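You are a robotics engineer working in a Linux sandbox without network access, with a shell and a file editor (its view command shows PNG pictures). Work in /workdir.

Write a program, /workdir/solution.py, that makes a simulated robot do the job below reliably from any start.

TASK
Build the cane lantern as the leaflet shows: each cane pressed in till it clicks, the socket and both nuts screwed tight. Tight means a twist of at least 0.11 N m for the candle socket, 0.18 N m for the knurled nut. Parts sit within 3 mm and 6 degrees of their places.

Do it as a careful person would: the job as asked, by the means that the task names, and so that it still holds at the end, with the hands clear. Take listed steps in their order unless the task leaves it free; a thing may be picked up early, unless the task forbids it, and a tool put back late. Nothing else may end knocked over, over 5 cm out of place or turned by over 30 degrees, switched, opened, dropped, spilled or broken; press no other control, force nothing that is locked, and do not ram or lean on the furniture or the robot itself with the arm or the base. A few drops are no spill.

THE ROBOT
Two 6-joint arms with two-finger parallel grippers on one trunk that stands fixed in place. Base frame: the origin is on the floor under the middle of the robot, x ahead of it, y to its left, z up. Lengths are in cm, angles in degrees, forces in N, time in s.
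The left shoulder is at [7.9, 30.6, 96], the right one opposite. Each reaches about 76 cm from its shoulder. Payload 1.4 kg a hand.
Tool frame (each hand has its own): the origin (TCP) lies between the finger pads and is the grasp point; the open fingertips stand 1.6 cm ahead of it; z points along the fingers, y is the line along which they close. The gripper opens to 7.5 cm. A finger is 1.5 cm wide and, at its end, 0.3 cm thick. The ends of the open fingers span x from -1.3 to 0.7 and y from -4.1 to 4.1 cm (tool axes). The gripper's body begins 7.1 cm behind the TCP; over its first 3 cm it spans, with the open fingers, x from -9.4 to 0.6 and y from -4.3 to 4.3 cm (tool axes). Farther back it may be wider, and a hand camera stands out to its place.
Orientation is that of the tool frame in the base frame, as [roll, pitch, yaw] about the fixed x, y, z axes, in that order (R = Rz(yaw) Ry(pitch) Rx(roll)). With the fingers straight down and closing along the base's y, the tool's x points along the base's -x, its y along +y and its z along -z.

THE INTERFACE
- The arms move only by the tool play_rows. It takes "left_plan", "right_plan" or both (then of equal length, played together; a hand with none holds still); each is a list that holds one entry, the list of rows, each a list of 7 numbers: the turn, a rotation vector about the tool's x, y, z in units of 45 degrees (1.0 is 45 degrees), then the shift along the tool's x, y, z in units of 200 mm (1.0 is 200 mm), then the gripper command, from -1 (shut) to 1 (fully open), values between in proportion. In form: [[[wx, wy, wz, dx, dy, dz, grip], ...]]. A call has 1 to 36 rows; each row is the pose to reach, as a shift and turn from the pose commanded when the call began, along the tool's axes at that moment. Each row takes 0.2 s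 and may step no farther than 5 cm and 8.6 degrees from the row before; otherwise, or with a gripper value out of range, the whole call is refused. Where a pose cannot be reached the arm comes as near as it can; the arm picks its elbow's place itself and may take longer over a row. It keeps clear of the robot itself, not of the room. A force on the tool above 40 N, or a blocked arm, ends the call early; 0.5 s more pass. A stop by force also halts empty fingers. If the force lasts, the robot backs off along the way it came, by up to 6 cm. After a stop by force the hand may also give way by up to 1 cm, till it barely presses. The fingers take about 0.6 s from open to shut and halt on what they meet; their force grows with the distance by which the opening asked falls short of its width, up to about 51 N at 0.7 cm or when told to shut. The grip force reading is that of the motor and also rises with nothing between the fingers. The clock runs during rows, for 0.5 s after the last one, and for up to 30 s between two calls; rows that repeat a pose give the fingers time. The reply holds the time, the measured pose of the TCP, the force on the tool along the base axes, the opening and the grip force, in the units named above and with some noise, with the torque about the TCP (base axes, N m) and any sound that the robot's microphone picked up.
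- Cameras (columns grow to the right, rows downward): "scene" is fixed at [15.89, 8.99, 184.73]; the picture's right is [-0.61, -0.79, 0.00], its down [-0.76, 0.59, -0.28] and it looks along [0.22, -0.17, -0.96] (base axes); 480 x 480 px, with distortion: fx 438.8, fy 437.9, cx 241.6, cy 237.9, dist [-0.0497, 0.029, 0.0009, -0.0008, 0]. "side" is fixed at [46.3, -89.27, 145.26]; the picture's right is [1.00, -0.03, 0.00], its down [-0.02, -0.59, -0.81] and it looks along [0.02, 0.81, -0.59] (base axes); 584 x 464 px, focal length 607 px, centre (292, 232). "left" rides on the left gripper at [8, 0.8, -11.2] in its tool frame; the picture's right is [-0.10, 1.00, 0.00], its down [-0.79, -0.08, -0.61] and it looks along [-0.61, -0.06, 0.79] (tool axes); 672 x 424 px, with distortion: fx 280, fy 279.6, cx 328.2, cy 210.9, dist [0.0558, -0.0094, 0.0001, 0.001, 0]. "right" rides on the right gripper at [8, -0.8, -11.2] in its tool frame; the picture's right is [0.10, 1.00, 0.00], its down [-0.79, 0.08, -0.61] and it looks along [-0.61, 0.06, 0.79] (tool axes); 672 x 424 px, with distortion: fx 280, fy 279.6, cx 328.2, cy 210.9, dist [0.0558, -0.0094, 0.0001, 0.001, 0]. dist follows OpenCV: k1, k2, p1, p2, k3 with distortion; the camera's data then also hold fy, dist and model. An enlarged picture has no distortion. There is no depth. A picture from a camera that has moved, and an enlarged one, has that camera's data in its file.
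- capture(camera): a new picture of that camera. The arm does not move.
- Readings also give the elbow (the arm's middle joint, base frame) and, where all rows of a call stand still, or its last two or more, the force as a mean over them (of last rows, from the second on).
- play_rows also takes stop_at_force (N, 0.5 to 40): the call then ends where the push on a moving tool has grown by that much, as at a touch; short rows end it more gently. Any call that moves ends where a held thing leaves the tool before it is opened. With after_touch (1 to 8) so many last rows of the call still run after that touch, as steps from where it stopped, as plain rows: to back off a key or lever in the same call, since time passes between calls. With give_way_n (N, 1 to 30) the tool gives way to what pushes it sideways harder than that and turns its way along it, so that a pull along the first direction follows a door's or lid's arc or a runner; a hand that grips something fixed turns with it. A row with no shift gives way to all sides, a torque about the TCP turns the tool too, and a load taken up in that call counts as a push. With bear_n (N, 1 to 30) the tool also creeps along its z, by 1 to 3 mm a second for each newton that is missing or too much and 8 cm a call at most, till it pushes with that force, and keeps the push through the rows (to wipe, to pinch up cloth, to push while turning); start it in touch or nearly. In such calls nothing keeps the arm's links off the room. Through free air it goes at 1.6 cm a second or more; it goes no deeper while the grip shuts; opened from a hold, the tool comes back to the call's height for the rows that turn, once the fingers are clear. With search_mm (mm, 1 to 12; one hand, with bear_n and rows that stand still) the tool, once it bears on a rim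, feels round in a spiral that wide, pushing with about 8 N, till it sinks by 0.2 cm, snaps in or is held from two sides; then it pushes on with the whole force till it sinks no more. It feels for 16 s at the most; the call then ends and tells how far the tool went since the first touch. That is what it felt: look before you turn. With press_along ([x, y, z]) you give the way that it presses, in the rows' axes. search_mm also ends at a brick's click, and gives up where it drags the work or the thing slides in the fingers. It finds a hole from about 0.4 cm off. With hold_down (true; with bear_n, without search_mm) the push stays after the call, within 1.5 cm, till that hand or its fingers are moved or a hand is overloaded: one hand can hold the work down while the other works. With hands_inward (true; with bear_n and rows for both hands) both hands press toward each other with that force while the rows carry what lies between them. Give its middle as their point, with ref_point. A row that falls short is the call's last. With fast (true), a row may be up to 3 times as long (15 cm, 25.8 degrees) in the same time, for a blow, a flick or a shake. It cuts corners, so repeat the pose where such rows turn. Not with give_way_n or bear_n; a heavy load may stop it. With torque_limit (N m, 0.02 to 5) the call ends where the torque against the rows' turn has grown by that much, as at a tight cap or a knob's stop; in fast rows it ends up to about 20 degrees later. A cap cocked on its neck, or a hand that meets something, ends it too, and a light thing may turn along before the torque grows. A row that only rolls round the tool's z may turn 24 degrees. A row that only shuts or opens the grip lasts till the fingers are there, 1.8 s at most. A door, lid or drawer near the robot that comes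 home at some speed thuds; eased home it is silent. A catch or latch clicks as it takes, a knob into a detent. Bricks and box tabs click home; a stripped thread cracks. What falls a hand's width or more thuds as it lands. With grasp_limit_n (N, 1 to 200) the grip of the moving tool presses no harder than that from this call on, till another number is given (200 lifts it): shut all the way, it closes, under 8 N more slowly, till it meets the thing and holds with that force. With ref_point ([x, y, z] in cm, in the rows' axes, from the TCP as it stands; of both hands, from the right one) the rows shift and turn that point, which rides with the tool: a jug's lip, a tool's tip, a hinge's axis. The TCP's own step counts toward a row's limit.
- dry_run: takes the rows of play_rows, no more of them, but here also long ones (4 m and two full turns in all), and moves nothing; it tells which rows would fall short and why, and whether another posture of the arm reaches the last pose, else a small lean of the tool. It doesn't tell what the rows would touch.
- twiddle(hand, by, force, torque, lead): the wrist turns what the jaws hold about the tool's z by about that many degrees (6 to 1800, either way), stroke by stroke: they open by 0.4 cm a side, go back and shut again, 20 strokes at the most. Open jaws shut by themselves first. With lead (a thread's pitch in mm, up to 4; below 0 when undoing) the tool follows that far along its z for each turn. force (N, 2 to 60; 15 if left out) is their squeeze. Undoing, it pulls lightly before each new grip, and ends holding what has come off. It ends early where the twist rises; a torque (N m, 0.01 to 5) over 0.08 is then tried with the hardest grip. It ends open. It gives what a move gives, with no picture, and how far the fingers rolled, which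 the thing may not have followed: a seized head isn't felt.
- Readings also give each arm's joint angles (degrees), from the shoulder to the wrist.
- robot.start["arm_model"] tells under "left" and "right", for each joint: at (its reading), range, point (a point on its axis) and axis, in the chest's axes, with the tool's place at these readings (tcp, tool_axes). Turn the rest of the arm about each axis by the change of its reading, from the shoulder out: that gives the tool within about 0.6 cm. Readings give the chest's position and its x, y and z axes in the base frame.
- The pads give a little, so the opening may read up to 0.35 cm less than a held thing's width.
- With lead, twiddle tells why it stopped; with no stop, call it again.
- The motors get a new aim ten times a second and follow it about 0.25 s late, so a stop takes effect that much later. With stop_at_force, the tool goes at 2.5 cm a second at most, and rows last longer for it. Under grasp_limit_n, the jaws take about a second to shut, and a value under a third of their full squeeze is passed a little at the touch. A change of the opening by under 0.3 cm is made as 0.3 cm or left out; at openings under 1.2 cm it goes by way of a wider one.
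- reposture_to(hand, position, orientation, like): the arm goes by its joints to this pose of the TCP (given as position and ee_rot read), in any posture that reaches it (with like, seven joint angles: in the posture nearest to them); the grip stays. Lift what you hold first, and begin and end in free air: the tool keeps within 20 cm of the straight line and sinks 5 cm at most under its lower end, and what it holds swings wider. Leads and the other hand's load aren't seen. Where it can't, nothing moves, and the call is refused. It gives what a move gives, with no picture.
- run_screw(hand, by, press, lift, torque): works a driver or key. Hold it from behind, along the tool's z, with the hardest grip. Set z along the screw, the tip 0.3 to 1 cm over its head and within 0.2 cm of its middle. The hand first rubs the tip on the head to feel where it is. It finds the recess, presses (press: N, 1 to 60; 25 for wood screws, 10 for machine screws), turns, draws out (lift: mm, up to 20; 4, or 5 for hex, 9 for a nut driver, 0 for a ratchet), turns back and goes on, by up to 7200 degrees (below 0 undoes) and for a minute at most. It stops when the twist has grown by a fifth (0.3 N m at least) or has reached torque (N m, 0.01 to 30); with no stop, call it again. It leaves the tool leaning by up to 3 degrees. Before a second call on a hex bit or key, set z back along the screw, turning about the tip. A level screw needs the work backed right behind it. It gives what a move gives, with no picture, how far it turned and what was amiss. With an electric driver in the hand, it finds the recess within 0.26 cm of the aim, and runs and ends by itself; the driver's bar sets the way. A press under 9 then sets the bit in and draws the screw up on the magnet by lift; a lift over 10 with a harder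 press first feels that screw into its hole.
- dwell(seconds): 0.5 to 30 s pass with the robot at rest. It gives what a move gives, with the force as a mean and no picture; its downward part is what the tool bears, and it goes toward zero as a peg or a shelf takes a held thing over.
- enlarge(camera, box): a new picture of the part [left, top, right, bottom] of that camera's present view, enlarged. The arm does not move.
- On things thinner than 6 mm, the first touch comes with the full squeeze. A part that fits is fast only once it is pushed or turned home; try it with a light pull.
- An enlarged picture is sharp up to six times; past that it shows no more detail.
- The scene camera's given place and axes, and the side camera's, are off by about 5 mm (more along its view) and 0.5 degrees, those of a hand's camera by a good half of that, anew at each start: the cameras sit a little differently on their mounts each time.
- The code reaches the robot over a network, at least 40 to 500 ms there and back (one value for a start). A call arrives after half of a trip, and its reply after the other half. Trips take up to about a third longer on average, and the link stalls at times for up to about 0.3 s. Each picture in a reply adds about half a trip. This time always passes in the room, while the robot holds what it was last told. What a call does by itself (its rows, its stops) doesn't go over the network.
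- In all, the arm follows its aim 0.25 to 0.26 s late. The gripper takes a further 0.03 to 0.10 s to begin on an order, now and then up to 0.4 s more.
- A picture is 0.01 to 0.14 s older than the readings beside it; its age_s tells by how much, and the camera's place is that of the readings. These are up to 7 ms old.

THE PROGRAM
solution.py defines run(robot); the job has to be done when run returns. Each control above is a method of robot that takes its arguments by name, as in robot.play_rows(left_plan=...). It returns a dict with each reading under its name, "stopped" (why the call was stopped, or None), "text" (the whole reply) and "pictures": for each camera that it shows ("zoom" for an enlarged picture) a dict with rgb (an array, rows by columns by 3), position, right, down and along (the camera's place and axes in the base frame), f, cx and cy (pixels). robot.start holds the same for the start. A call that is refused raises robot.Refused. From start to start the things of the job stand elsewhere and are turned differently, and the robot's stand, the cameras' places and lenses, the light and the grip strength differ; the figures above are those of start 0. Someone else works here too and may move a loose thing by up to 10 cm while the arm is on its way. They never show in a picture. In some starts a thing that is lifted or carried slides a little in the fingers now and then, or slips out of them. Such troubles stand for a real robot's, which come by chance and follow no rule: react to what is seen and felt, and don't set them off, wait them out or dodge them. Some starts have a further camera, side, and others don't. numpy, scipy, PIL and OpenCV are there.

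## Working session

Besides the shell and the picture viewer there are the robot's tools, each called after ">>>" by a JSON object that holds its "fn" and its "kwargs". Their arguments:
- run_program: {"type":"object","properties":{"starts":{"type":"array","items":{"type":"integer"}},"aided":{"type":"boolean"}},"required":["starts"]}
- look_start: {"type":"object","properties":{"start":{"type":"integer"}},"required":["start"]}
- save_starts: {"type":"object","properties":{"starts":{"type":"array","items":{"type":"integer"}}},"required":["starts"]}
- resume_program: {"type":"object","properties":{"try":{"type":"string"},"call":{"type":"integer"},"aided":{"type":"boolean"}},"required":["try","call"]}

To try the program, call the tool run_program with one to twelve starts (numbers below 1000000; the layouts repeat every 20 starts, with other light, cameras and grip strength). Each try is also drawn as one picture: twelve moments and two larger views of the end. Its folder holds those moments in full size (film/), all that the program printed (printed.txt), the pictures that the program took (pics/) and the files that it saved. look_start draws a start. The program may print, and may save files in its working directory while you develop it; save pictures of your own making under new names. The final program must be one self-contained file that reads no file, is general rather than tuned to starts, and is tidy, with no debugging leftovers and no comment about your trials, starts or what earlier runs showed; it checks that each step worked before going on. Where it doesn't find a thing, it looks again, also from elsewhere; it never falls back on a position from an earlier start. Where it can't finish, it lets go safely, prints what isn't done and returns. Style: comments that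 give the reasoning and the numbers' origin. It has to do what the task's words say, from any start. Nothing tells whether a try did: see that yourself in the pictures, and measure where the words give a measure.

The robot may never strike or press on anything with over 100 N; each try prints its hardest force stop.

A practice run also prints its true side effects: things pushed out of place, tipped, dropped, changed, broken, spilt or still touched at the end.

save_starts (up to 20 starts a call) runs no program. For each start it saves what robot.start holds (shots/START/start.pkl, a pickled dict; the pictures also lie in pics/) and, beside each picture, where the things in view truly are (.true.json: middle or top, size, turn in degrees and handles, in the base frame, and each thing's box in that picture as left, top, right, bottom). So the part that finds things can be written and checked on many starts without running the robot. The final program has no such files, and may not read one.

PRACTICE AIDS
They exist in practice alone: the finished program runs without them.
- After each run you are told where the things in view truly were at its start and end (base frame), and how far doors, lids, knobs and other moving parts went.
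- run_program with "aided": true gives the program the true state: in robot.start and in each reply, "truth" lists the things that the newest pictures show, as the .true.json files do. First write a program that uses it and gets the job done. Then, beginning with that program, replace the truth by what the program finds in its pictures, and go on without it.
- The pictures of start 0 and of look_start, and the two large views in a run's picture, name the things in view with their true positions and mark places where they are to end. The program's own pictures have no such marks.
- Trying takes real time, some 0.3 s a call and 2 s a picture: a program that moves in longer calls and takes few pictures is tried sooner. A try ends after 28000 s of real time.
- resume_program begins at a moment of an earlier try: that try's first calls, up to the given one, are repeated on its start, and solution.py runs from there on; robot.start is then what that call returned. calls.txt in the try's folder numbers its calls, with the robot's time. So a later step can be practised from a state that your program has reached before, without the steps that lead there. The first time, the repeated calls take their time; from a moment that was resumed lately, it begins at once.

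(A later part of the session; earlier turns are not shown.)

```bash
cd /workdir && cat src/d_fit.py src/e_arm.py
```

```text
# ---------------------------------------------------------------- fitting a part's outline to a picture

def ray_hits(eye, points, barrel, margin):
    """Where the rays from eye through points enter a barrel: 1 at the point itself, inf for a miss."""
    x, y, radius, low, high = barrel[:5]
    start, ray = eye[:2] - [x, y], points - eye
    a, b = np.sum(ray[:, :2] ** 2, 1) + 1e-9, ray[:, :2] @ start
    square = b * b - a * (start @ start - (radius + margin) ** 2)
    half = np.sqrt(np.maximum(square, 0)) / a
    levels = (np.array([[low - margin], [high + margin]]) - eye[2]) / (ray[:, 2] + 1e-9)
    enter, leave = np.maximum(-b / a - half, levels.min(0)), np.minimum(-b / a + half, levels.max(0))
    return np.where((square > 0) & (enter < leave), enter, np.inf)


def block_outline(half, eye):
    """The edges of a block, of these half sizes, that lie between a face that eye sees and one that it does not."""
    middle, axes = half[2] * UP, np.eye(3)
    for axis, first, second in product(range(3), (-1, 1), (-1, 1)):
        faces = np.array([first * axes[axis - 1], second * axes[axis - 2]])
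        facing = faces @ (eye - middle) > np.abs(faces) @ half
        if facing[0] != facing[1]:
            points = middle + faces.sum(0) * half + np.arange(0.2 - half[axis], half[axis], 0.25)[:, None] * axes[axis]
            yield points, 0 * points + axes[axis], 0 * points + faces.sum(0)


def outline(shape, eye):
    """Points on the edges that are seen from eye, with their tangents, outward directions and materials."""
    def circle(x, y, radius, z):
        out = toward(np.linspace(0, 360, int(np.clip(30 * radius, 20, 120)), endpoint=False))
        return [x, y, z] + radius * out, np.cross(UP, out), out

    edges = []
    for index, (x, y, radius, low, high, material) in enumerate(shape.barrels):
        for z, side in ((high, -1), (low, 1)):  # from above, the far half of the top and the near half of the base
            points, along, out = circle(x, y, radius, z)
            seen = side * np.sum((eye - points) * out, 1) > 0
            edges.append((points[seen], along[seen], out[seen], material, index))
        distance = flat_distance(eye, [x, y, 0])
        heights = np.arange(low + 0.1, high, 0.2)[:, None]
        for side in (-1, 1) if distance > radius else ():
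            out = toward(bearing(eye - [x, y, 0]) + side * np.degrees(np.arccos(radius / distance)))
            points = [x, y, 0] + radius * out + heights * UP
            edges.append((points, 0 * points + UP, 0 * points + out, material, index))
    edges += [(*circle(*hole[:4]), hole[4], -1) for hole in shape.holes]
    if shape.block:
        edges += [(*edge, WOOD, -1) for edge in block_outline(np.array(shape.block) / 2, eye)]

    points, along, out = (np.vstack([edge[k] for edge in edges]) for k in range(3))
    materials = np.vstack([np.tile(edge[3], (len(edge[0]), 1)) for edge in edges])
    owner = np.concatenate([np.full(len(edge[0]), edge[4]) for edge in edges])
    seen = np.ones(len(points), bool)
    for index, barrel in enumerate(shape.barrels + shape.screens):
        in_front = ray_hits(eye, points, barrel, 0.1) < 0.96
        alike = (owner >= 0) & np.all(materials == barrel[5], 1) & (ray_hits(eye, points, barrel, 0.05) < np.inf)
        seen &= (owner == index) | ~(in_front | alike)
    return points[seen], along[seen], out[seen], materials[seen]


class Fit:
    """The pose at which a shape matches a picture, starting from a guess that may be reach cm off.

    spread holds how far the pose may be expected to differ from the guess: three shifts and three turns, along
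    and about the axes of the frame `about` (the part's own if none is given).  support is the share of the
    outline in sight that has an edge on it.
    """

    def __init__(self, view, shape, guess, spread, reach, about=None):
        self.view, self.shape, self.guess, self.spread = view, shape, guess, np.array(spread, float)
        self.about = guess if about is None else about
        self.step = np.zeros(6)
        self.scale = view.pixels_per_cm(carried(guess, shape.height / 2 * UP))
        self.support, self.count = 0.0, 0
        if not self.trace():
            return
        span = min(reach, 0.25 + reach / 5)
        if reach > span:
            self.adjust(self.normals @ self.best_shift(reach), np.ones(self.count), reach)
        for span in (span, span, max(span / 2, 0.15), 0.15, 0.1):
            if not self.trace():
                return
            self.adjust(*self.find_edges(span), span / 4)
        if self.trace():
            offsets, weights = self.find_edges(0.2)
            self.on_edge = (weights > 0.5) & (np.abs(offsets) < 0.8 + 0.05 * self.scale)
            self.support = self.on_edge.mean()

    def pose_at(self, step):
        return self.about @ frame(step[:3], rot(step[3:])) @ inv(self.about) @ self.guess

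    @property
    def pose(self):
        return self.pose_at(self.step)

    def trace(self):
        """Project the outline at the present pose; False if too little of it is in sight."""
        view, pose = self.view, self.pose
        points, along, out, materials = outline(self.shape, carried(inv(pose), view.pose[:3, 3]))
        pixels, ahead, outside = (view.project(carried(pose, points + 0.01 * d)) for d in (0, along, out))
        normals = (ahead - pixels)[:, ::-1] * [1, -1]
        normals /= np.linalg.norm(normals, axis=1)[:, None] + 1e-12
        normals *= np.sign(np.sum(normals * (outside - pixels), 1))[:, None]
        seen = view.shows(pixels, 4) & ~view.covered(pixels)
        self.points, self.pixels, self.normals, self.materials = points[seen], pixels[seen], normals[seen], materials[seen]
        self.count = seen.sum()
        return self.count >= 12

    def best_shift(self, reach):
        """The shift in the picture that puts most of the outline on edges, tried in a shrunken copy."""
        shrink = min(1.0, (3 + 8 / reach) / self.scale)
        small = cv2.GaussianBlur(cv2.resize(self.view.tones, None, fx=shrink, fy=shrink, interpolation=cv2.INTER_AREA), (0, 0), 1)
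        steps = np.arange(-int(reach * self.scale * shrink), int(reach * self.scale * shrink) + 1)
        shifts = np.stack(np.meshgrid(steps, steps), -1).reshape(-1, 2)
        places = (self.pixels[:, None] + 0.5) * shrink - 0.5 + shifts
        drop = sampled(small, places - self.normals[:, None]) - sampled(small, places + self.normals[:, None])
        score = np.clip(np.einsum('nsc,nc->ns', drop, self.materials), -0.1, 0.5).mean(0)
        return shifts[np.argmax(score * (1 - 0.1 * np.sum(shifts ** 2, 1) / steps[-1] ** 2))] / shrink

    def find_edges(self, span):
        """How many pixels outward of each outline point the clearest edge lies, and a weight for it."""
        blur = max(1.0, 0.025 * self.scale, 0.1 * span * self.scale)
        pitch = blur / 3
        rim = 8  # samples at either end that only feed the smoothing
        half = int(span * self.scale / pitch) + 1
        offsets = np.arange(-half - rim, half + rim + 1) * pitch
        line = self.pixels[:, None] + self.normals[:, None] * offsets[:, None]
        beside = self.normals[:, None, ::-1] * [1, -1] * blur
        tones = np.mean([sampled(self.view.tones, line + k * beside) for k in (-1.5, 0, 1.5)], 0)
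        profile = np.einsum('nsc,nc->ns', tones, self.materials)
        drop = -gaussian_filter1d(profile, 3, order=1)[:, rim:-rim] * 3 * np.hypot(1, 1.4 / blur) * np.sqrt(2 * np.pi)
        offsets = offsets[rim:-rim]
        peak = np.argmax((drop * (1 - 0.5 * (offsets / offsets[-1]) ** 2))[:, 1:-1], 1) + 1
        before, top, after = (drop[np.arange(len(peak)), peak + k] for k in (-1, 0, 1))
        between = np.clip((before - after) / np.minimum(2 * (before - 2 * top + after), -1e-9), -1, 1)
        return offsets[peak] + between * pitch, np.clip(top / 0.3, 0, 1) ** 2

    def adjust(self, offsets, weights, tolerance):
        """Move the pose so that the outline goes out by offsets, heeding misses beyond tolerance (cm) less."""
        def misses(step):
            moved = self.view.project(carried(self.pose_at(step), self.points)) - self.pixels
            return (np.sum(moved * self.normals, 1) - offsets) / self.scale

        # Neighbouring points err alike, so the whole outline counts as 20 measurements of 0.03 cm each.
        worth = weights * 20 / self.count / max(0.03, tolerance / 2) ** 2
        for _ in range(4):
            miss = misses(self.step)
            slopes = np.stack([misses(self.step + 0.01 * unit) - miss for unit in np.eye(6)], 1) / 0.01
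            weighted = slopes.T * worth / (1 + (miss / tolerance) ** 2)
            self.step = self.step - np.linalg.solve(weighted @ slopes + np.diag(self.spread ** -2),
                                                    weighted @ miss + self.step / self.spread ** 2)


# ---------------------------------------------------------------- one arm

JOINTS = [0, 1, 3, 4, 5, 6]  # the third of the seven listed joints never moves
SPRINGS = np.radians([80, 80, 80, 10, 10, 10])  # N m per degree that a joint lags, from pressing on a table
MID_POSTURE = np.array([20.0, 35, 85, 55, 90, 0])  # the joint angles over the middle of the table
FULL_OPENING = 7.5
PINCH = np.array([0, 0, 1.0])  # parts are taken with their axis through this point, 0.6 behind the fingertips


def pinching(point, heading, lean):
    """The hand pose that has an upright axis between the pads and the fingers' lowest corner level with point."""
    above = 0.6 * (np.cos(np.radians(lean)) + abs(np.sin(np.radians(lean))))
    return hand_pose(point + above * UP, heading, lean) @ frame(-PINCH)


# A finger in slices: z in the tool frame, x of its back edge (the front edge is at 0.6), and its inner and outer
# faces as distances from the pad.  The ends are from the robot's description, the rest is from pictures.
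FINGER = np.array([[1.6, -0.6, 0.0, 0.3], [-0.7, -2.55, 0.0, 0.7], [-4.9, -6.2, 0.5, 2.2], [-7.1, -9.4, 0.8, 2.4]])


def finger_corners(opening, side, margin):
    return np.array([[x, side * (opening / 2 + y), z + margin] for z, back, inner, outer in FINGER
                     for x in (back - margin, 0.6 + margin) for y in (inner - margin, outer + margin)])


@lru_cache(None)
def hand_points(opening):
    """Points on fingers, body and camera, in the tool frame."""
    points = []
    for z in np.arange(1.6, -7.2, -0.58):
        back, inner, outer = (np.interp(-z, -FINGER[:, 0], FINGER[:, k]) for k in (1, 2, 3))
        points += [[x, side * (opening / 2 + y), z] for x in np.linspace(back, 0.6, 3 + int(-back))
                   for y in (inner, outer) for side in (-1, 1)]
    points += [[x, y, -7.1] for x in np.linspace(-9.4, 0.6, 9) for y in np.linspace(-4.3, 4.3, 8)]
    points += [[x, y, -10.1] for x in (-9.4, 0.6) for y in np.linspace(-4.3, 4.3, 8)]
    points += [[x, y, -11.2] + 1.6 * side * axis for x, y in ((8, -0.8), (8, 0.8)) for axis in np.eye(3) for side in (-1, 1)]
    points += [[x, 0, -11.2] for x in (2, 3.5, 5)]
    return np.array(points)


class Arm:
    """Moves one arm to true poses.

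    The readings are off by some degrees: each joint has an offset that changes slowly with its angle and load.
    Once the offsets and the camera's seat are known, poses are converted between "as read" and "true" both ways.
    """

    def __init__(self, robot, side):
        self.robot, self.side = robot, side
        start, model = robot.start, robot.start['arm_model'][side]
        chest = frame(start['chest position'], squared_up(np.array(start['chest axes']).T))
        self.rest = np.array(model['at'])[JOINTS]
        self.limits = np.array(model['range'], float)[JOINTS]
        self.pivots = carried(chest, np.array(model['point'])[JOINTS])
        self.axes = np.array(model['axis'])[JOINTS] @ chest[:3, :3].T
        self.axes /= np.linalg.norm(self.axes, axis=1)[:, None]
        self.rest_tool = chest @ frame(model['tcp'], squared_up(np.array(model['tool_axes']).T))
        self.shoulder = self.pivots[0]
        self.outward = np.sign(self.shoulder[1])
        self.offset_terms = np.zeros((4, 6))
        self.opening = FULL_OPENING
        self.middle = 0.0  # the y at which the fingers really meet, learned from looking at what they hold
        self.name = None  # the part between the fingers
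        self.load, self.held = None, None  # once it is lifted: its shape, and its pose in the tool frame
        self.origin = None  # the poses of hand and part where it was taken
        self.weight = 0.0
        self.trail = np.zeros(6)
        self.heard = ''
        self.take_readings(start)
        self.command = self.read.copy()
        self.lens = start['pictures'][side]
        # The camera's seat is from the robot's description; the places stated with pictures are some mm off.
        axes = np.array([[-0.098 * self.outward, 0.995, 0], [-0.787, -0.078 * self.outward, -0.612],
                         [-0.609, -0.060 * self.outward, 0.791]])
        self.stated_seat = frame([8, 0.8 * self.outward, -11.2], squared_up(axes.T))
        self.seat = self.stated_seat.copy()

    # Kinematics

    def forward(self, q):
        """The tool's pose, and its Jacobian in cm and degrees per degree."""
        R, t, axes, pivots = np.eye(3), np.zeros(3), [], []
        for axis, pivot, angle in zip(self.axes, self.pivots, q - self.rest):
            axes.append(R @ axis)
            pivots.append(R @ pivot + t)
            turn = rot(axis * angle)
            t, R = t + R @ (pivot - turn @ pivot), R @ turn
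        T = frame(t, R) @ self.rest_tool
        return T, np.vstack([np.radians(np.cross(axes, T[:3, 3] - pivots)).T, np.transpose(axes)])

    def solve(self, T):
        """Joint angles for a pose, and how far (cm, or 3 degrees) they fall short of it."""
        swing = bearing(T[:3, 3] - self.shoulder)
        q = np.r_[swing * self.axes[0, 2], MID_POSTURE[1:]]
        seed, jacobian = self.forward(q)
        q[5] = wrapped(heading_of(T) - heading_of(seed)) * np.sign(jacobian[5, 5])
        weight = np.array([1, 1, 1, 0.35, 0.35, 0.35])
        for _ in range(30):
            q = np.clip(q, *self.limits.T)
            now, jacobian = self.forward(q)
            miss, jacobian = gap_to(now, T) * weight, jacobian * weight[:, None]
            if np.linalg.norm(miss) < 0.003:
                break
            step = np.linalg.solve(jacobian.T @ jacobian + 1e-4 * np.eye(6), jacobian.T @ miss)
            q = q + step * min(1, 25 / np.abs(step).max())
        return q, np.linalg.norm(miss)

    def slack(self, T):
        """Degrees left to the nearest joint stop at a true pose; negative where it is out of reach."""
        q, miss = self.solve(T)
        if miss > 0.05:
            return -miss
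        q = q - self.offsets(q)
        room = np.minimum(q - self.limits[:, 0], self.limits[:, 1] - q)
        # The elbow is straight at about 15 degrees, and a nearly straight arm is hard to steer.  The other bounds
        # keep upper arm, forearm and hand off the trunk, as dry runs show it.
        nearest = flat_distance(carried(T, [[8, 0, -11.2], [-9, 0, -8], [0, 0, -20]]), np.zeros(3)).min()
        return min(room.min(), q[2] - 24, 2 * min(66 - q[0], q[1] + 22, 143 - q[2] - max(q[0] - 5, 0) / 2), 4 * (nearest - 19))

    def offset_basis(self, q):
        """What a joint's offset may follow: nothing, its angle (twice), and the lever that gravity has on it."""
        angle = np.radians(q - MID_POSTURE)
        return np.array([np.ones(6), np.sin(angle), np.cos(angle) - 1, 3 * self.forward(q)[1][2]])

    def offsets(self, q):
        return np.sum(self.offset_terms * self.offset_basis(q), 0)

    def as_true(self, read, q):
        return self.forward(q + self.offsets(q))[0] @ inv(self.forward(q)[0]) @ read

    def as_read(self, T):
        q = self.solve(T)[0]
        return self.forward(q - self.offsets(q - self.offsets(q)))[0] @ inv(self.forward(q)[0]) @ T

    def sprung(self, command, force, point):
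        """The command that, with the tool held at the given one, exerts force (N) at a point of the tool frame."""
        q = self.solve(command)[0]
        now, jacobian = self.forward(q)
        moment = np.cross(now[:3, :3] @ point, force)
        torques = (np.degrees(jacobian[:3]).T @ force + jacobian[3:].T @ moment) / 100
        return self.forward(q + torques / SPRINGS)[0] @ inv(now) @ command

    def command_for(self, goal):
        command = self.as_read(goal)
        return command if self.load is None else self.sprung(command, self.weight * UP, self.held[:3, 3])

    # Readings

    def take_readings(self, reply):
        roll, pitch, yaw = reply[self.side + '_ee_rot']
        self.read = frame(reply[self.side + '_position'], rot([0, 0, yaw]) @ rot([0, pitch, 0]) @ rot([roll, 0, 0]))
        self.q = np.array(reply[self.side + '_joint angles'])[JOINTS]
        self.width = reply[self.side + '_width']
        self.twist = reply[self.side + '_moment'][2]
        self.heard += reply.get('heard') or ''
        self.reply = reply

    @property
    def pose(self):
        return self.as_true(self.read, self.q)

    def bulk(self):
        """Points on the hand and on what it holds, in the tool frame."""
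        points = hand_points(round(max(self.opening, self.width), 1))
        return points if self.load is None else np.vstack([points, carried(self.held, self.load.hull(0))])

    def look(self, points=None):
        """A picture from the hand's camera at its true pose, enlarged round the points if some are given."""
        box = None if points is None else self.view_from(self.pose, self.width).box_round(points)
        if box is None:
            picture = self.robot.capture(camera=self.side)['pictures'][self.side]
        else:
            picture = self.robot.enlarge(camera=self.side, box=box)['pictures']['zoom']
        return self.view_from(self.pose, self.width, picture)

    def view_from(self, pose, opening, picture=None):
        view = View(picture or self.lens, pose @ self.seat)
        view.fingers = [carried(pose, finger_corners(opening, side, 0.2)) for side in (-1, 1)]
        return view

    # Moves

    def play(self, commands, openings=None, **options):
        """Play commands (poses as read), one a row, with the opening asked in each row.  False if it was stopped."""
        openings = [self.opening] * len(commands) if openings is None else openings
        for first in range(0, len(commands), 36):
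            part = commands[first:first + 36]
            steps = [inv(self.command) @ T for T in part]
            rows = [np.r_[rotvec(s[:3, :3]) / 45, s[:3, 3] / 20, 2 * w / FULL_OPENING - 1].tolist()
                    for s, w in zip(steps, openings[first:])]
            self.take_readings(self.robot.play_rows(**{self.side + '_plan': [rows]}, **options))
            self.command, self.opening = part[-1], openings[first + len(part) - 1]
            if self.reply['stopped'] or 'out of reach' in self.reply['text']:
                self.command = self.read.copy()
                return False
        return True

    @staticmethod
    def line(start, goal, speed):
        """Rows along a straight line, at speed in cm/s; a row lasts 0.2 s and may turn by 8.6 degrees."""
        gap = gap_to(start, goal)
        count = int(max(1, np.ceil(np.linalg.norm(gap[:3]) / (0.2 * speed)), np.ceil(np.linalg.norm(gap[3:]) / 8)))
        return [nudged(start, gap * k / count) for k in range(1, count + 1)]

    def sweep(self, start, goal, speed):
        """Rows that turn all joints evenly, which keeps clear of their stops, lifted where that way would sag."""
        (a, _), (b, _) = self.solve(start), self.solve(goal)
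        ends = [gap_to(self.forward(q)[0], T) for q, T in ((a, start), (b, goal))]
        way = [nudged(self.forward(a + (b - a) * s)[0], ends[0] * (1 - s) + ends[1] * s) for s in np.linspace(0, 1, 201)]
        gaps = np.array([gap_to(*pair) for pair in zip(way, way[1:])])
        effort = np.cumsum(np.maximum(np.linalg.norm(gaps[:, :3], axis=1) / (0.2 * speed), np.linalg.norm(gaps[:, 3:], axis=1) / 7))
        count, rows = int(np.ceil(effort[-1])), []
        for k in 1 + np.searchsorted(effort, effort[-1] * np.arange(1, count) / max(count, 1)):
            sag = np.interp(k, [0, 200], [start[2, 3], goal[2, 3]]) - way[k][2, 3]
            while sag > 0.3 and self.solve(raised(way[k], sag + 0.3))[1] > 0.01:
                sag -= 0.5
            rows.append(raised(way[k], max(sag, 0)))
        return rows + [goal]

    def run_rows(self, commands):
        if not self.play(commands):
            raise Setback('a move was cut short')

    def move(self, *goals, speed=16.0, opening=None):
        """Go through true poses and let the arm come to rest.  Short or upright stretches are straight."""
        rows = [self.command]
        for goal in map(self.command_for, goals):
            gap = gap_to(rows[-1], goal)
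            straight = np.linalg.norm(gap[:2]) < 4 and np.linalg.norm(gap[3:]) < 10
            rows += (self.line if straight else self.sweep)(rows[-1], goal, speed)
        if opening is not None:
            self.opening = opening
        self.trail = np.r_[0, 0, 0.25, 0, 0, 0]  # friction keeps a slowly sinking hand this far above its command
        self.run_rows(rows[1:] + rows[-1:] * (2 + int(speed / 6)))

    @property
    def tip(self):
        """The frame on the tool that is steered: the load's underside, or else the point between the pads."""
        return frame(PINCH) if self.load is None else frame(self.held[:3, 3])

    def aimed(self, goal):
        """The command for a true pose that allows for the way the tool trails its commands."""
        return nudged(self.command_for(goal) @ self.tip, -self.trail) @ inv(self.tip)

    def steer(self, goal, learn=True):
        """A slow, short move.  Returns how far aside it ends, and in free air makes up half of that next time:
        the joints stick and slip by about a millimetre, so that a full correction would overshoot."""
        target = self.aimed(goal)
        self.run_rows(self.line(self.command, target, 3) + [target])
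        miss = gap_to(goal @ self.tip, self.pose @ self.tip)
        if learn:
            self.trail = self.trail + 0.5 * miss
        return np.linalg.norm(miss[:2])

    def settle(self, goal, within=0.08):
        for _ in range(5):
            if self.steer(goal) < within:
                break

    def press(self, goal, force):
        """Push the load, which is stopped at goal, straight down with a force in N."""
        target = self.sprung(self.aimed(goal), -force * UP, self.tip[:3, 3])
        self.run_rows(self.line(self.command, target, 3) + [target] * 3)

    def grip(self, opening, force=None):
        options = {} if force is None else {'grasp_limit_n': force}
        self.play([self.command] * 2, [opening] * 2, **options)
```

```bash
cd /workdir && cat src/f_survey.py src/g_bench.py
```

```text
# ---------------------------------------------------------------- finding the parts with the scene camera

class TopView:
    """The table as seen from straight above, pieced together from enlarged pictures of the scene camera."""

    CELL = 0.25
    LEVEL = 1.2  # drawn for this height above the table, about the middle of the flat parts

    def __init__(self, views, table, shoulders):
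        self.eye, self.table = views[0].pose[:3, 3], table
        x, y = np.meshgrid(np.arange(15, 95, self.CELL), np.arange(-70, 70, self.CELL), indexing='ij')
        self.grid = np.stack([x, y, 0 * x + table + self.LEVEL], -1)
        tones, depth = np.zeros(self.grid.shape, np.float32), np.zeros(x.shape)
        for view in views:
            pixels = view.project(self.grid)
            inside = np.minimum(pixels, view.size - 1 - pixels).min(-1).clip(0, 10) * view.f[0]
            better = inside > depth
            tones[better] = sampled(cv2.GaussianBlur(view.tones, (0, 0), 1.0), pixels)[better]
            depth[better] = inside[better]

        middle = (depth > 0) & (np.abs(x - 55) < 18) & (np.abs(y) < 45)  # most of this is bare table
        self.warm, self.green, self.light = np.moveaxis(tones - np.median(tones[middle], 0), -1, 0)
        plain = (depth > 0) & (np.abs(self.warm) < 0.07) & (np.abs(self.green) < 0.04) & (np.abs(self.light) < 0.45)
        _, labels, stats, _ = cv2.connectedComponentsWithStats(self.opened(plain, 1.5), connectivity=4)
        self.top = self.filled(labels == 1 + np.argmax(stats[1:, cv2.CC_STAT_AREA]))
        self.in_sight = depth > 0
        self.timber = (self.warm > 0.35) & self.top
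        self.brass = self.timber & (self.green > 0.075)
        self.unclaimed = self.top.copy()
        self.likely = np.min([flat_distance(self.grid, s) for s in shoulders], 0) < 76  # the arms' reach

    def opened(self, mask, size):
        return cv2.morphologyEx(mask.astype(np.uint8), cv2.MORPH_OPEN, np.ones([int(size / self.CELL) | 1] * 2))

    @staticmethod
    def filled(mask):
        hull = cv2.convexHull(cv2.findNonZero(mask.astype(np.uint8)))
        return cv2.fillConvexPoly(np.zeros(mask.shape, np.uint8), hull, 1) > 0

    def distance_to(self, mask):
        return cv2.distanceTransform((~mask).astype(np.uint8), cv2.DIST_L2, 5) * self.CELL

    def along_ray(self, points, height):
        """Where the camera's rays through these points pass a height above the table."""
        ray = np.asarray(points, float) - self.eye
        return self.eye + ray * (self.table + height - self.eye[2]) / ray[..., 2:]

    def cells(self, points):
        """The (column, row) at which points are drawn."""
        return (self.along_ray(points, self.LEVEL) - self.grid[0, 0])[..., 1::-1] / self.CELL

    def bare(self, points):
        """Whether points at the table's height lie on its top and in front of the leaflet."""
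        return sampled((self.top & self.likely).astype(np.float32), self.cells(points)[None])[0]

    def mean_over(self, image, region):
        """At each cell, the mean of the image over a region of offsets (x, y) from it."""
        span = np.arange(-15, 15.01, self.CELL)
        kernel = region(*np.meshgrid(span, span, indexing='ij')).astype(np.float32)
        return cv2.filter2D(image.astype(np.float32), -1, kernel / kernel.sum(), borderType=cv2.BORDER_CONSTANT)

    def band(self, image, inner, outer):
        return self.mean_over(image, lambda x, y: (np.hypot(x, y) >= inner) & (np.hypot(x, y) < outer))

    def best(self, score, least, shape, height=LEVEL):
        """The place on the table with the highest score, which is then claimed; None if it is under least."""
        score = np.where(self.unclaimed & self.likely, cv2.GaussianBlur(score, (0, 0), 1), -np.inf)
        cell = np.unravel_index(np.argmax(score), score.shape)
        if score[cell] < least:
            return None
        pose = upright(np.r_[self.along_ray(self.grid[cell], height)[:2], self.table])
        self.claim(shape, pose)
        return pose

    def claim(self, shape, pose):
        drawn = np.zeros(self.top.shape, np.uint8)
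        for barrel in shape.barrels + shape.screens:
            corners = self.cells(carried(pose, Shape([barrel]).hull(0.5)))
            cv2.fillConvexPoly(drawn, cv2.convexHull(np.int32(np.round(corners))), 1)
        self.unclaimed &= drawn == 0

    def rack(self, side):
        length, width = np.array(RACK_SIZE) / 2
        inside = self.mean_over(self.timber, lambda x, y: (np.abs(x) < length) & (np.abs(y) < width))
        around = self.mean_over(self.timber, lambda x, y: (np.abs(x) < length + 2) & (np.abs(y) < width + 1.5))
        return self.best(np.where(self.grid[..., 1] * side > 0, 1.5 * inside - around, 0), 0.55, FULL_RACK)

    def foot(self, shape):
        inside = np.minimum(self.band(self.timber, 2, RING_BORE), self.band(self.timber, RING_BORE, PLATE_RADIUS))
        pose = self.best(inside - self.band(self.timber, PLATE_RADIUS, PLATE_RADIUS + 1.5), 0.5, Shape(), 0.8)
        if pose is None:
            return None
        posts = (STATIONS[list(POSTS), None] + np.linspace(2.5, 9, 14)[:, None] * UP)
        brass = cv2.GaussianBlur(self.brass.astype(np.float32), (0, 0), 2)
        turned = [pose @ upright(0, yaw) for yaw in range(0, 180, 2)]
        pose = max(turned, key=lambda T: sampled(brass, self.cells(carried(T, posts))).sum())
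        self.claim(shape, pose)
        return pose

    def ring(self):
        timber = self.timber & self.unclaimed
        score = (self.band(timber, RING_BORE, PLATE_RADIUS) - self.band(timber, 0, RING_BORE)
                 - 0.5 * self.band(timber, PLATE_RADIUS, PLATE_RADIUS + 1.5))
        return self.best(score, 0.6, RING, 0.7)

    def leave_out_leaflets(self):
        """The leaflet's drawings pass for parts.  They are the large wooden patches left, and all behind them."""
        timber = cv2.morphologyEx((self.timber & self.unclaimed).astype(np.uint8), cv2.MORPH_CLOSE, np.ones((5, 5)))
        _, labels, stats, _ = cv2.connectedComponentsWithStats(self.opened(timber, 1.0))
        wooden = np.bincount(labels.ravel(), ~self.brass.ravel()) * self.CELL ** 2
        drawings = (wooden > 15)[labels] & (labels > 0)
        self.likely &= self.distance_to(np.logical_or.accumulate(drawings, 0)) > 2.5

    def brass_disc(self, shape, height):
        """A socket or a nut.  The other kit's washer lies between them in size, so the rim must be where it belongs."""
        brass, radius = self.brass & self.unclaimed, shape.radius
        clear = self.band(self.in_sight & ~brass, radius + 0.2, radius + 0.7)
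        return self.best(self.band(brass, 0, radius - 0.1) + clear - 1, 0.55, shape, height)

    def drab(self):
        """The cells that hold no strong colour."""
        return self.distance_to((np.abs(self.warm) > 0.4) | (np.abs(self.green) > 0.07) | ~self.top) > 0.6

    def candle(self):
        """A pale spot that, unlike the leaflet's paper, stands out from the table on every side."""
        pale = self.drab() * (self.warm + 0.15 * self.light.clip(0))
        sides = [self.mean_over(pale, lambda x, y, d=d: np.hypot(x - d[0], y - d[1]) < 0.8)
                 for d in 3 * toward(np.arange(0, 360, 45))]
        return self.best(self.band(pale, 0, 1.9) - np.max(sides, 0), 0.03, CANDLE, CANDLE.height / 2)

    def glass(self):
        """Only its wall shows, faintly green: rings at several heights, each drawn where the camera sees it."""
        usable = self.drab() & self.unclaimed
        tint = usable * self.green.clip(-0.01, 0.03)
        wall, share = (self.band(image, GLASS.radius - 0.5, GLASS.radius) for image in (tint, usable))
        places = [self.cells(self.grid + (z - self.LEVEL) * UP) for z in np.linspace(0.5, 7.1, 7)]
        wall, share = (np.mean([sampled(image, place) for place in places], 0) for image in (wall, share))
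        return self.best(wall / np.maximum(share, 0.6) - self.band(tint, 6, 9), 0.011, GLASS)

    def other_things(self):
        """Barrels over whatever else stands on the table, as tall as the other kit's pegs."""
        odd = self.opened((np.abs(self.warm) > 0.15) & self.unclaimed & (self.distance_to(~self.top) > 1), 1.0)
        lattice = (slice(None, None, 6),) * 2
        return [(x, y, 1.0, self.table, self.table + 10) for x, y, _ in self.grid[lattice][odd[lattice] > 0]]


# ---------------------------------------------------------------- what stands where

SHAPES = {'foot': FOOT, 'ring': RING, 'socket': SOCKET, 'candle': CANDLE, 'glass': GLASS, 'nut': NUT, 'cane': CANE}
LOOSE = ('socket', 'candle', 'glass', 'ring', 'nut 1', 'nut 2')

# How far a thing may differ from where it was noted, as three shifts and three turns.
ANYWHERE = [2, 2, 2, 6, 6, 6]  # seen by an arm that is not calibrated yet
ON_TABLE = [1.5, 1.5, 0.3, 0.3, 0.3, 3]
IN_HAND = [0.2, 0.12, 0.15, 0.7, 2, 1]  # in the tool's axes: the pads leave it free mainly in x and about y
SLID = [0.6, 0.12, 0.6, 0.7, 8, 1]


def clearance(points, barrels):
    """The least distance from points to barrels (x, y, radius, bottom, top), each taken down to the table."""
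    if len(barrels) == 0:
        return np.inf
    aside = flat_distance(points[:, None], barrels[:, :3]) - barrels[:, 2]
    above = points[:, 2:] - barrels[:, 4]
    return (np.hypot(aside.clip(0), above.clip(0)) + np.maximum(aside, above).clip(max=0)).min()


def hidden(eye, points, barrels):
    """The share of points that barrels hide from eye."""
    return np.any([ray_hits(eye, points, barrel, 0) < 1 for barrel in barrels], 0).mean()


def beyond(eye, points, height):
    """Where the rays from eye through points come down to a height."""
    return eye + (points - eye) * (eye[2] - height) / np.maximum(eye[2] - points[:, 2:], 0.1)


def levelled(T, height):
    return upright(np.r_[T[:2, 3], height], bearing(T[:3, 0]))


class Calibration:
    """Least squares over sightings of level plates, for the arms' offsets and camera seats and the plates' poses."""

    # How large each unknown may be.  Per arm: four terms for each joint's offset (the robot's description gives
    # 2 to 6 degrees in all), then the seat's shifts and turns.  Per plate: x, y and yaw.  Last, the table.
    ARM_SPREAD = np.r_[[0.6, 1.2, 1.2, 2.5, 2, 3.5], [0.7] * 6, [0.5] * 6, [0.4] * 6, [0.3] * 3, [0.35] * 3]
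    SPREAD = np.r_[ARM_SPREAD, ARM_SPREAD, [1, 1, 10] * 2, 0.3]

    def __init__(self, arms, plates):
        self.arms, self.surveyed, self.plates = arms, plates, dict(plates)
        self.sightings = []
        self.x = np.zeros(len(self.SPREAD))

    def count(self, arm):
        return sum(sighting[0] is arm for sighting in self.sightings)

    def add(self, arm, name, seen):
        self.sightings.append((arm, name, arm.q, arm.read, seen))
        for _ in range(4):
            normal, pull = np.diag(self.SPREAD ** -2), -self.x / self.SPREAD ** 2
            for sighting in self.sightings:
                miss, slopes = self.linearised(*sighting)
                weighted = slopes.T / np.sqrt(1 + miss @ miss / 20)  # a stray sighting counts for less
                normal, pull = normal + weighted @ slopes, pull + weighted @ miss
            self.x += np.linalg.solve(normal, pull)
            for each, own in zip(self.arms, self.x[:60].reshape(2, 30)):
                each.offset_terms = own[:24].reshape(4, 6).copy()
                each.seat = each.stated_seat @ frame(own[24:27], rot(own[27:]))
            for plate, (x, y, yaw) in zip(self.surveyed, self.x[60:66].reshape(2, 3)):
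                self.plates[plate] = nudged(self.surveyed[plate], np.array([x, y, self.x[66], 0, 0, yaw]))

    def discord(self):
        """The mean square of the sightings' misses, in units of their noise."""
        return np.mean([np.sum(self.linearised(*sighting)[0] ** 2) for sighting in self.sightings])

    def linearised(self, arm, name, q, read, seen):
        """A sighting's miss and its slopes, in units of its noise: 0.2 degrees, and what that makes at its range."""
        tool = arm.as_true(read, q)
        camera = tool @ arm.seat
        plate = camera @ seen

        def at_plate(twists, origin):
            return np.vstack([twists[:3] + np.radians(np.cross(twists[3:].T, plate[:3, 3] - origin)).T, twists[3:]])

        joints = at_plate(arm.forward(q + arm.offsets(q))[1], tool[:3, 3])
        slopes = np.zeros((6, len(self.x)))
        own, its = 30 * self.arms.index(arm), 60 + 3 * list(self.surveyed).index(name)
        slopes[:, own:own + 24] = np.tile(joints, 4) * arm.offset_basis(q).ravel()
        slopes[:, own + 24:own + 30] = at_plate(np.kron(np.eye(2), camera[:3, :3]), camera[:3, 3])
        slopes[[0, 1, 5, 2], [its, its + 1, its + 2, 66]] = -1
        noise = np.repeat([np.radians(0.2) * np.linalg.norm(seen[:3, 3]), 0.2], 3)
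        return gap_to(plate, self.plates[name]) / noise, slopes / noise[:, None]


class Bench:
    """The table and the things on it."""

    def __init__(self, robot, arms):
        self.robot, self.arms = robot, arms
        self.table = 74.0  # a table's usual height; calibrate() measures it
        self.shapes = {name: SHAPES[kind_of(name)] for name in LOOSE}
        self.shapes.update({'foot': FOOT, 'left rack': FULL_RACK, 'right rack': FULL_RACK})  # these change with the work
        self.poses = {}
        self.others = []
        self.top_view = None
        self.scene_error = np.zeros(3)

    def scene_views(self):
        whole = View(self.robot.capture(camera='scene')['pictures']['scene'])
        corners = np.array([[0, 0, 0], [0, 33, 0], [33, 0, 0], [33, 33, 0]])
        boxes = [whole.box_round(corners + [x, y, self.table]) for x in (20, 53) for y in (-66, -33, 0, 33)]
        return [whole] + [View(self.robot.enlarge(camera='scene', box=box)['pictures']['zoom']) for box in boxes if box]

    def read_off(self, views, names, error):
        """Find the named things in pictures from one place.  Large ones come first, so as to rule them out."""
        top, shift = TopView(views, self.table, [arm.shoulder for arm in self.arms]), np.r_[error, 0, 0, 0]
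        for name in set(self.poses) - set(names):
            top.claim(self.shapes[name], nudged(self.poses[name], shift))
        large = {'left rack': lambda: top.rack(1), 'right rack': lambda: top.rack(-1),
                 'foot': lambda: top.foot(self.shapes['foot']), 'ring': top.ring}
        small = {'socket': lambda: top.brass_disc(SOCKET, 1.0), 'nut 1': lambda: top.brass_disc(NUT, 0.8),
                 'nut 2': lambda: top.brass_disc(NUT, 0.8), 'candle': top.candle, 'glass': top.glass}
        found = {name: finder() for name, finder in large.items() if name in names}
        top.leave_out_leaflets()
        found.update({name: finder() for name, finder in small.items() if name in names})
        return top, {name: nudged(T, -shift) for name, T in found.items() if T is not None}

    def survey(self, names):
        for arm in self.arms:
            self.park(arm)
        self.top_view, found = self.read_off(self.scene_views(), names, self.scene_error)
        self.others = self.top_view.other_things()
        if 'foot' in found and 'foot' in self.poses:  # from above, the foot looks the same after half a turn
            turn = bearing(found['foot'][:3, 0]) - bearing(self.poses['foot'][:3, 0])
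            found['foot'] = found['foot'] @ upright(0, wrapped(turn, 180) - turn)
        self.poses.update(found)
        for name in names:
            if name not in found:
                raise Lost(name)

    def barrels(self, without=(), near=None):
        """All that a hand has to keep clear of."""
        rows = list(self.others)
        for name, pose in self.poses.items():
            if name not in without:
                for x, y, radius, low, high, _ in self.shapes[name].barrels + self.shapes[name].screens:
                    rows.append((*carried(pose, [x, y, 0])[:2], radius, pose[2, 3] + low, pose[2, 3] + high + 0.2))
        rows = np.array(rows).reshape(-1, 5)
        return rows if near is None else rows[flat_distance(rows[:, :3], near) - rows[:, 2] < 22]

    @contextmanager
    def leaving_out(self, names):
        """For planning as if these things had been taken away."""
        poses, self.poses = self.poses, {name: pose for name, pose in self.poses.items() if name not in names}
        yield
        self.poses = poses

    # Getting about

    def headroom(self):
        return self.barrels()[:, 4].max(initial=self.table + POST_TOP) - self.table + 2

    def climb(self, arm, pose, room, bulk=None):
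        """The way up from a pose till hand and load are room above the table, drawn in as far as reach demands."""
        rise = self.table + room - carried(pose, arm.bulk() if bulk is None else bulk)[:, 2].min()
        if arm.slack(raised(pose, max(rise, 0))) >= 0:
            return [raised(pose, max(rise, 0))]
        inward, way, count = toward(bearing(arm.shoulder - pose[:3, 3])), [pose], max(int(np.ceil(rise / 2)), 1)
        for _ in range(count):
            above = raised(way[-1], max(rise, 0) / count)
            drawn_in = (frame(above[:3, 3] + by * inward, above[:3, :3]) for by in np.arange(0, 6, 0.5))
            way.append(next((T for T in drawn_in if arm.slack(T) >= 0), above))
        return way[1:]

    def travel(self, arm, goal, opening=None):
        """Up, across on the level and down to goal.  An empty hand passes above everything; a load goes as low
        as it can, so that it would not fall far."""
        for other in self.arms:
            if other is not arm:
                self.park(other)
        barrels, headroom, bulk = self.barrels(), self.headroom(), arm.bulk()
        least = max(carried(T, bulk)[:, 2].min() for T in (arm.pose, goal)) - self.table
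        for room in np.r_[np.arange(least, headroom, 1.5) if arm.load else [], headroom]:
            up, down = self.climb(arm, arm.pose, room), self.climb(arm, goal, room)[::-1]
            if all(clearance(carried(T, bulk), barrels) > 1.8 for T in up[-1:] + arm.sweep(up[-1], down[0], 8)):
                break
        arm.move(*up, up[-1], down[0], speed=12 if arm.load else 18, opening=opening)  # a pause keeps the corner sharp
        if not np.allclose(down[0], goal):
            arm.move(*down[1:], goal, speed=10)

    def park(self, arm):
        """Out to the side, where the arm hides nothing of the table and leaves the other one room."""
        swing = 70 * arm.outward
        goal = hand_pose(np.r_[(arm.shoulder + 27 * toward(swing))[:2], arm.shoulder[2] + 2], swing, 10)
        if flat_distance(arm.pose[:3, 3], goal[:3, 3]) > 4:
            arm.move(*self.climb(arm, arm.pose, self.headroom()), goal, speed=20)

    def nearest_arm(self, point):
        return min(self.arms, key=lambda arm: flat_distance(arm.shoulder, point))

    # Seeing

    def spot(self, arm, name, reach, view=None):
        """Look at a thing with a hand's camera and note where it stands.  reach is how far off it may be."""
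        guess = levelled(self.poses[name], self.table)
        view = view or arm.look(carried(guess, self.shapes[name].hull(reach + 0.5)))
        self.poses[name] = self.best_fit(arm, name, view, guess, ON_TABLE, reach, 0.55).pose

    def best_fit(self, arm, name, view, guess, spread, reach, least):
        """A thing's fit, for which foot and ring are also tried at other turns."""
        shape, fits = self.shapes[name] + self.screens_round(guess, [name]), []
        if arm.load:
            shape += arm.load.at(carried(inv(guess) @ arm.pose, arm.held[:3, 3])).as_screen()
        for yaw in {'foot': (0, -8, 8, -16, 16), 'ring': (0, -8.6, 8.6)}.get(name, (0,)):
            fit = Fit(view, shape, guess @ upright(0, yaw), spread, reach)
            fits.append(Fit(view, shape, fit.pose, spread, 0.3) if spread is ANYWHERE else fit)
            if fits[-1].support > 0.82:
                break
        fit = max(fits, key=lambda f: f.support)
        if fit.support < least:
            raise Lost(name)
        return fit

    def screens_round(self, pose, without=(), material=NOTHING):
        """What stands round an upright pose, as screens in its frame.  Of a part's own material, they blank its
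        outline from behind as well."""
        return Shape(screens=[(*carried(inv(pose), [x, y, pose[2, 3]])[:2], r, low - pose[2, 3], high - pose[2, 3], material)
                              for x, y, r, low, high in self.barrels(without, near=pose[:3, 3])])

    def backdrop(self, arm, near):
        """A pose of the hand close to this one in which the load is seen against bare table."""
        barrels, bulk, rim = self.barrels(near=near[:3, 3]), arm.bulk(), carried(arm.held, arm.load.hull(0.4, 5))
        lowest = carried(near, bulk)[:, 2].min() - self.table
        shifts = [np.array([x, y, room - lowest]) for x, y, room in product(range(-21, 22, 3), range(-21, 22, 3), (3, 7, 12))]
        best = (np.inf, near)
        for shift in sorted(shifts, key=np.linalg.norm):
            pose, cost = frame(near[:3, 3] + shift, near[:3, :3]), np.linalg.norm(shift) / 80
            if cost > best[0]:
                break
            eye = carried(pose, arm.seat[:3, 3])
            behind = beyond(eye, carried(pose, rim), self.table)
            cost += 1 - self.top_view.bare(behind + self.scene_error).mean()
            if cost < best[0] and clearance(carried(pose, bulk), barrels) > 2:
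                cost += hidden(eye, behind, barrels)
                if cost < best[0] and arm.slack(pose) > 3:
                    best = (cost, pose)
        return best[1]

    def look_out(self, name):
        """Find a thing from above everything.  It may be hidden from one side."""
        point, shape = self.poses[name][:3, 3], self.shapes[name]
        arm = self.nearest_arm(point)
        for pose in self.viewpoints(arm, point, shape, 2):
            self.travel(arm, pose)
            try:
                self.spot(arm, name, 2.5)
                return
            except Lost:
                continue
        raise Lost(name)

    def calibrate(self):
        """Have both arms look at foot and ring from many sides, which tells their errors and the table's height."""
        surveyed = {name: self.poses[name] for name in ('foot', 'ring')}
        calibration = Calibration(self.arms, surveyed)
        for arm in self.arms:
            for name in sorted(surveyed, key=lambda name: flat_distance(surveyed[name][:3, 3], arm.shoulder)):
                failures = 0
                for pose in self.viewpoints(arm, self.poses[name][:3, 3], RING, 7):
                    try:
                        self.travel(arm, pose)
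                        self.sight(arm, name, calibration)
                    except Setback:
                        failures += 1
                        if failures > 2:
                            raise
        if calibration.discord() > 30:
            raise Setback('foot or ring was moved while it was being looked at')
        self.table = self.poses['foot'][2, 3]
        error = np.mean([surveyed[name][:3, 3] - self.poses[name][:3, 3] for name in surveyed], 0)
        self.scene_error += error * [1, 1, 0]
        for name in set(self.poses) - set(surveyed):
            self.poses[name] = nudged(self.poses[name], np.r_[-error, 0, 0, 0])

    def sight(self, arm, name, calibration):
        guess, reach = self.poses[name], 4.5 if calibration.count(arm) < 4 else 2.5
        view = arm.look(carried(guess, self.shapes[name].hull(reach)))
        fit = self.best_fit(arm, name, view, guess, ANYWHERE, reach, 0.7)
        calibration.add(arm, name, inv(view.pose) @ fit.pose)
        self.poses.update(calibration.plates)

    def viewpoints(self, arm, point, shape, count):
        """Poses above everything with a shape at point in plain view: the nearest, then the most unlike postures."""
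        rim, options = point + (shape.radius + 0.2) * toward(np.arange(0, 360, 30)), []
        swing, level = bearing(point - arm.shoulder), self.table + self.headroom() + 1
        barrels = [b for b in self.barrels(near=point) if flat_distance(b[:3], point) > max(b[2], shape.radius)]
        for roll, lean, back, higher in product((0, -35, 35, -70, 70), (0, 12, 25, 40), (-4, 2, 8, 14, 20), (0, 8)):
            pose = hand_pose(point - back * toward(swing + roll / 2), swing + roll, lean)
            pose = raised(pose, level + higher - carried(pose, hand_points(FULL_OPENING))[:, 2].min())
            view = arm.view_from(pose, arm.opening)
            pixels, eye = view.project(rim), view.pose[:3, 3]
            steep = flat_distance(eye, point) < 1.2 * (eye[2] - point[2])  # at a flat angle the holes close up
            if steep and view.shows(pixels, 25).all() and view.covered(pixels).mean() < 0.3 and arm.slack(pose) > 3:
                options.append((np.linalg.norm(eye - point) + 12 * hidden(eye, rim, barrels), arm.solve(pose)[0], pose))
        options.sort(key=lambda option: option[0])
        options = [option for option in options if option[0] < options[0][0] + 12]
        chosen = options[:1]
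        while len(chosen) < min(count, len(options)):
            chosen.append(max(options, key=lambda o: min(np.linalg.norm((o[1] - c[1]) * [1, 1, 1, 1, 1, 0.5]) for c in chosen)))
        return [pose for _, _, pose in sorted(chosen, key=lambda c: (c is not chosen[0], c[1][5]))]
```

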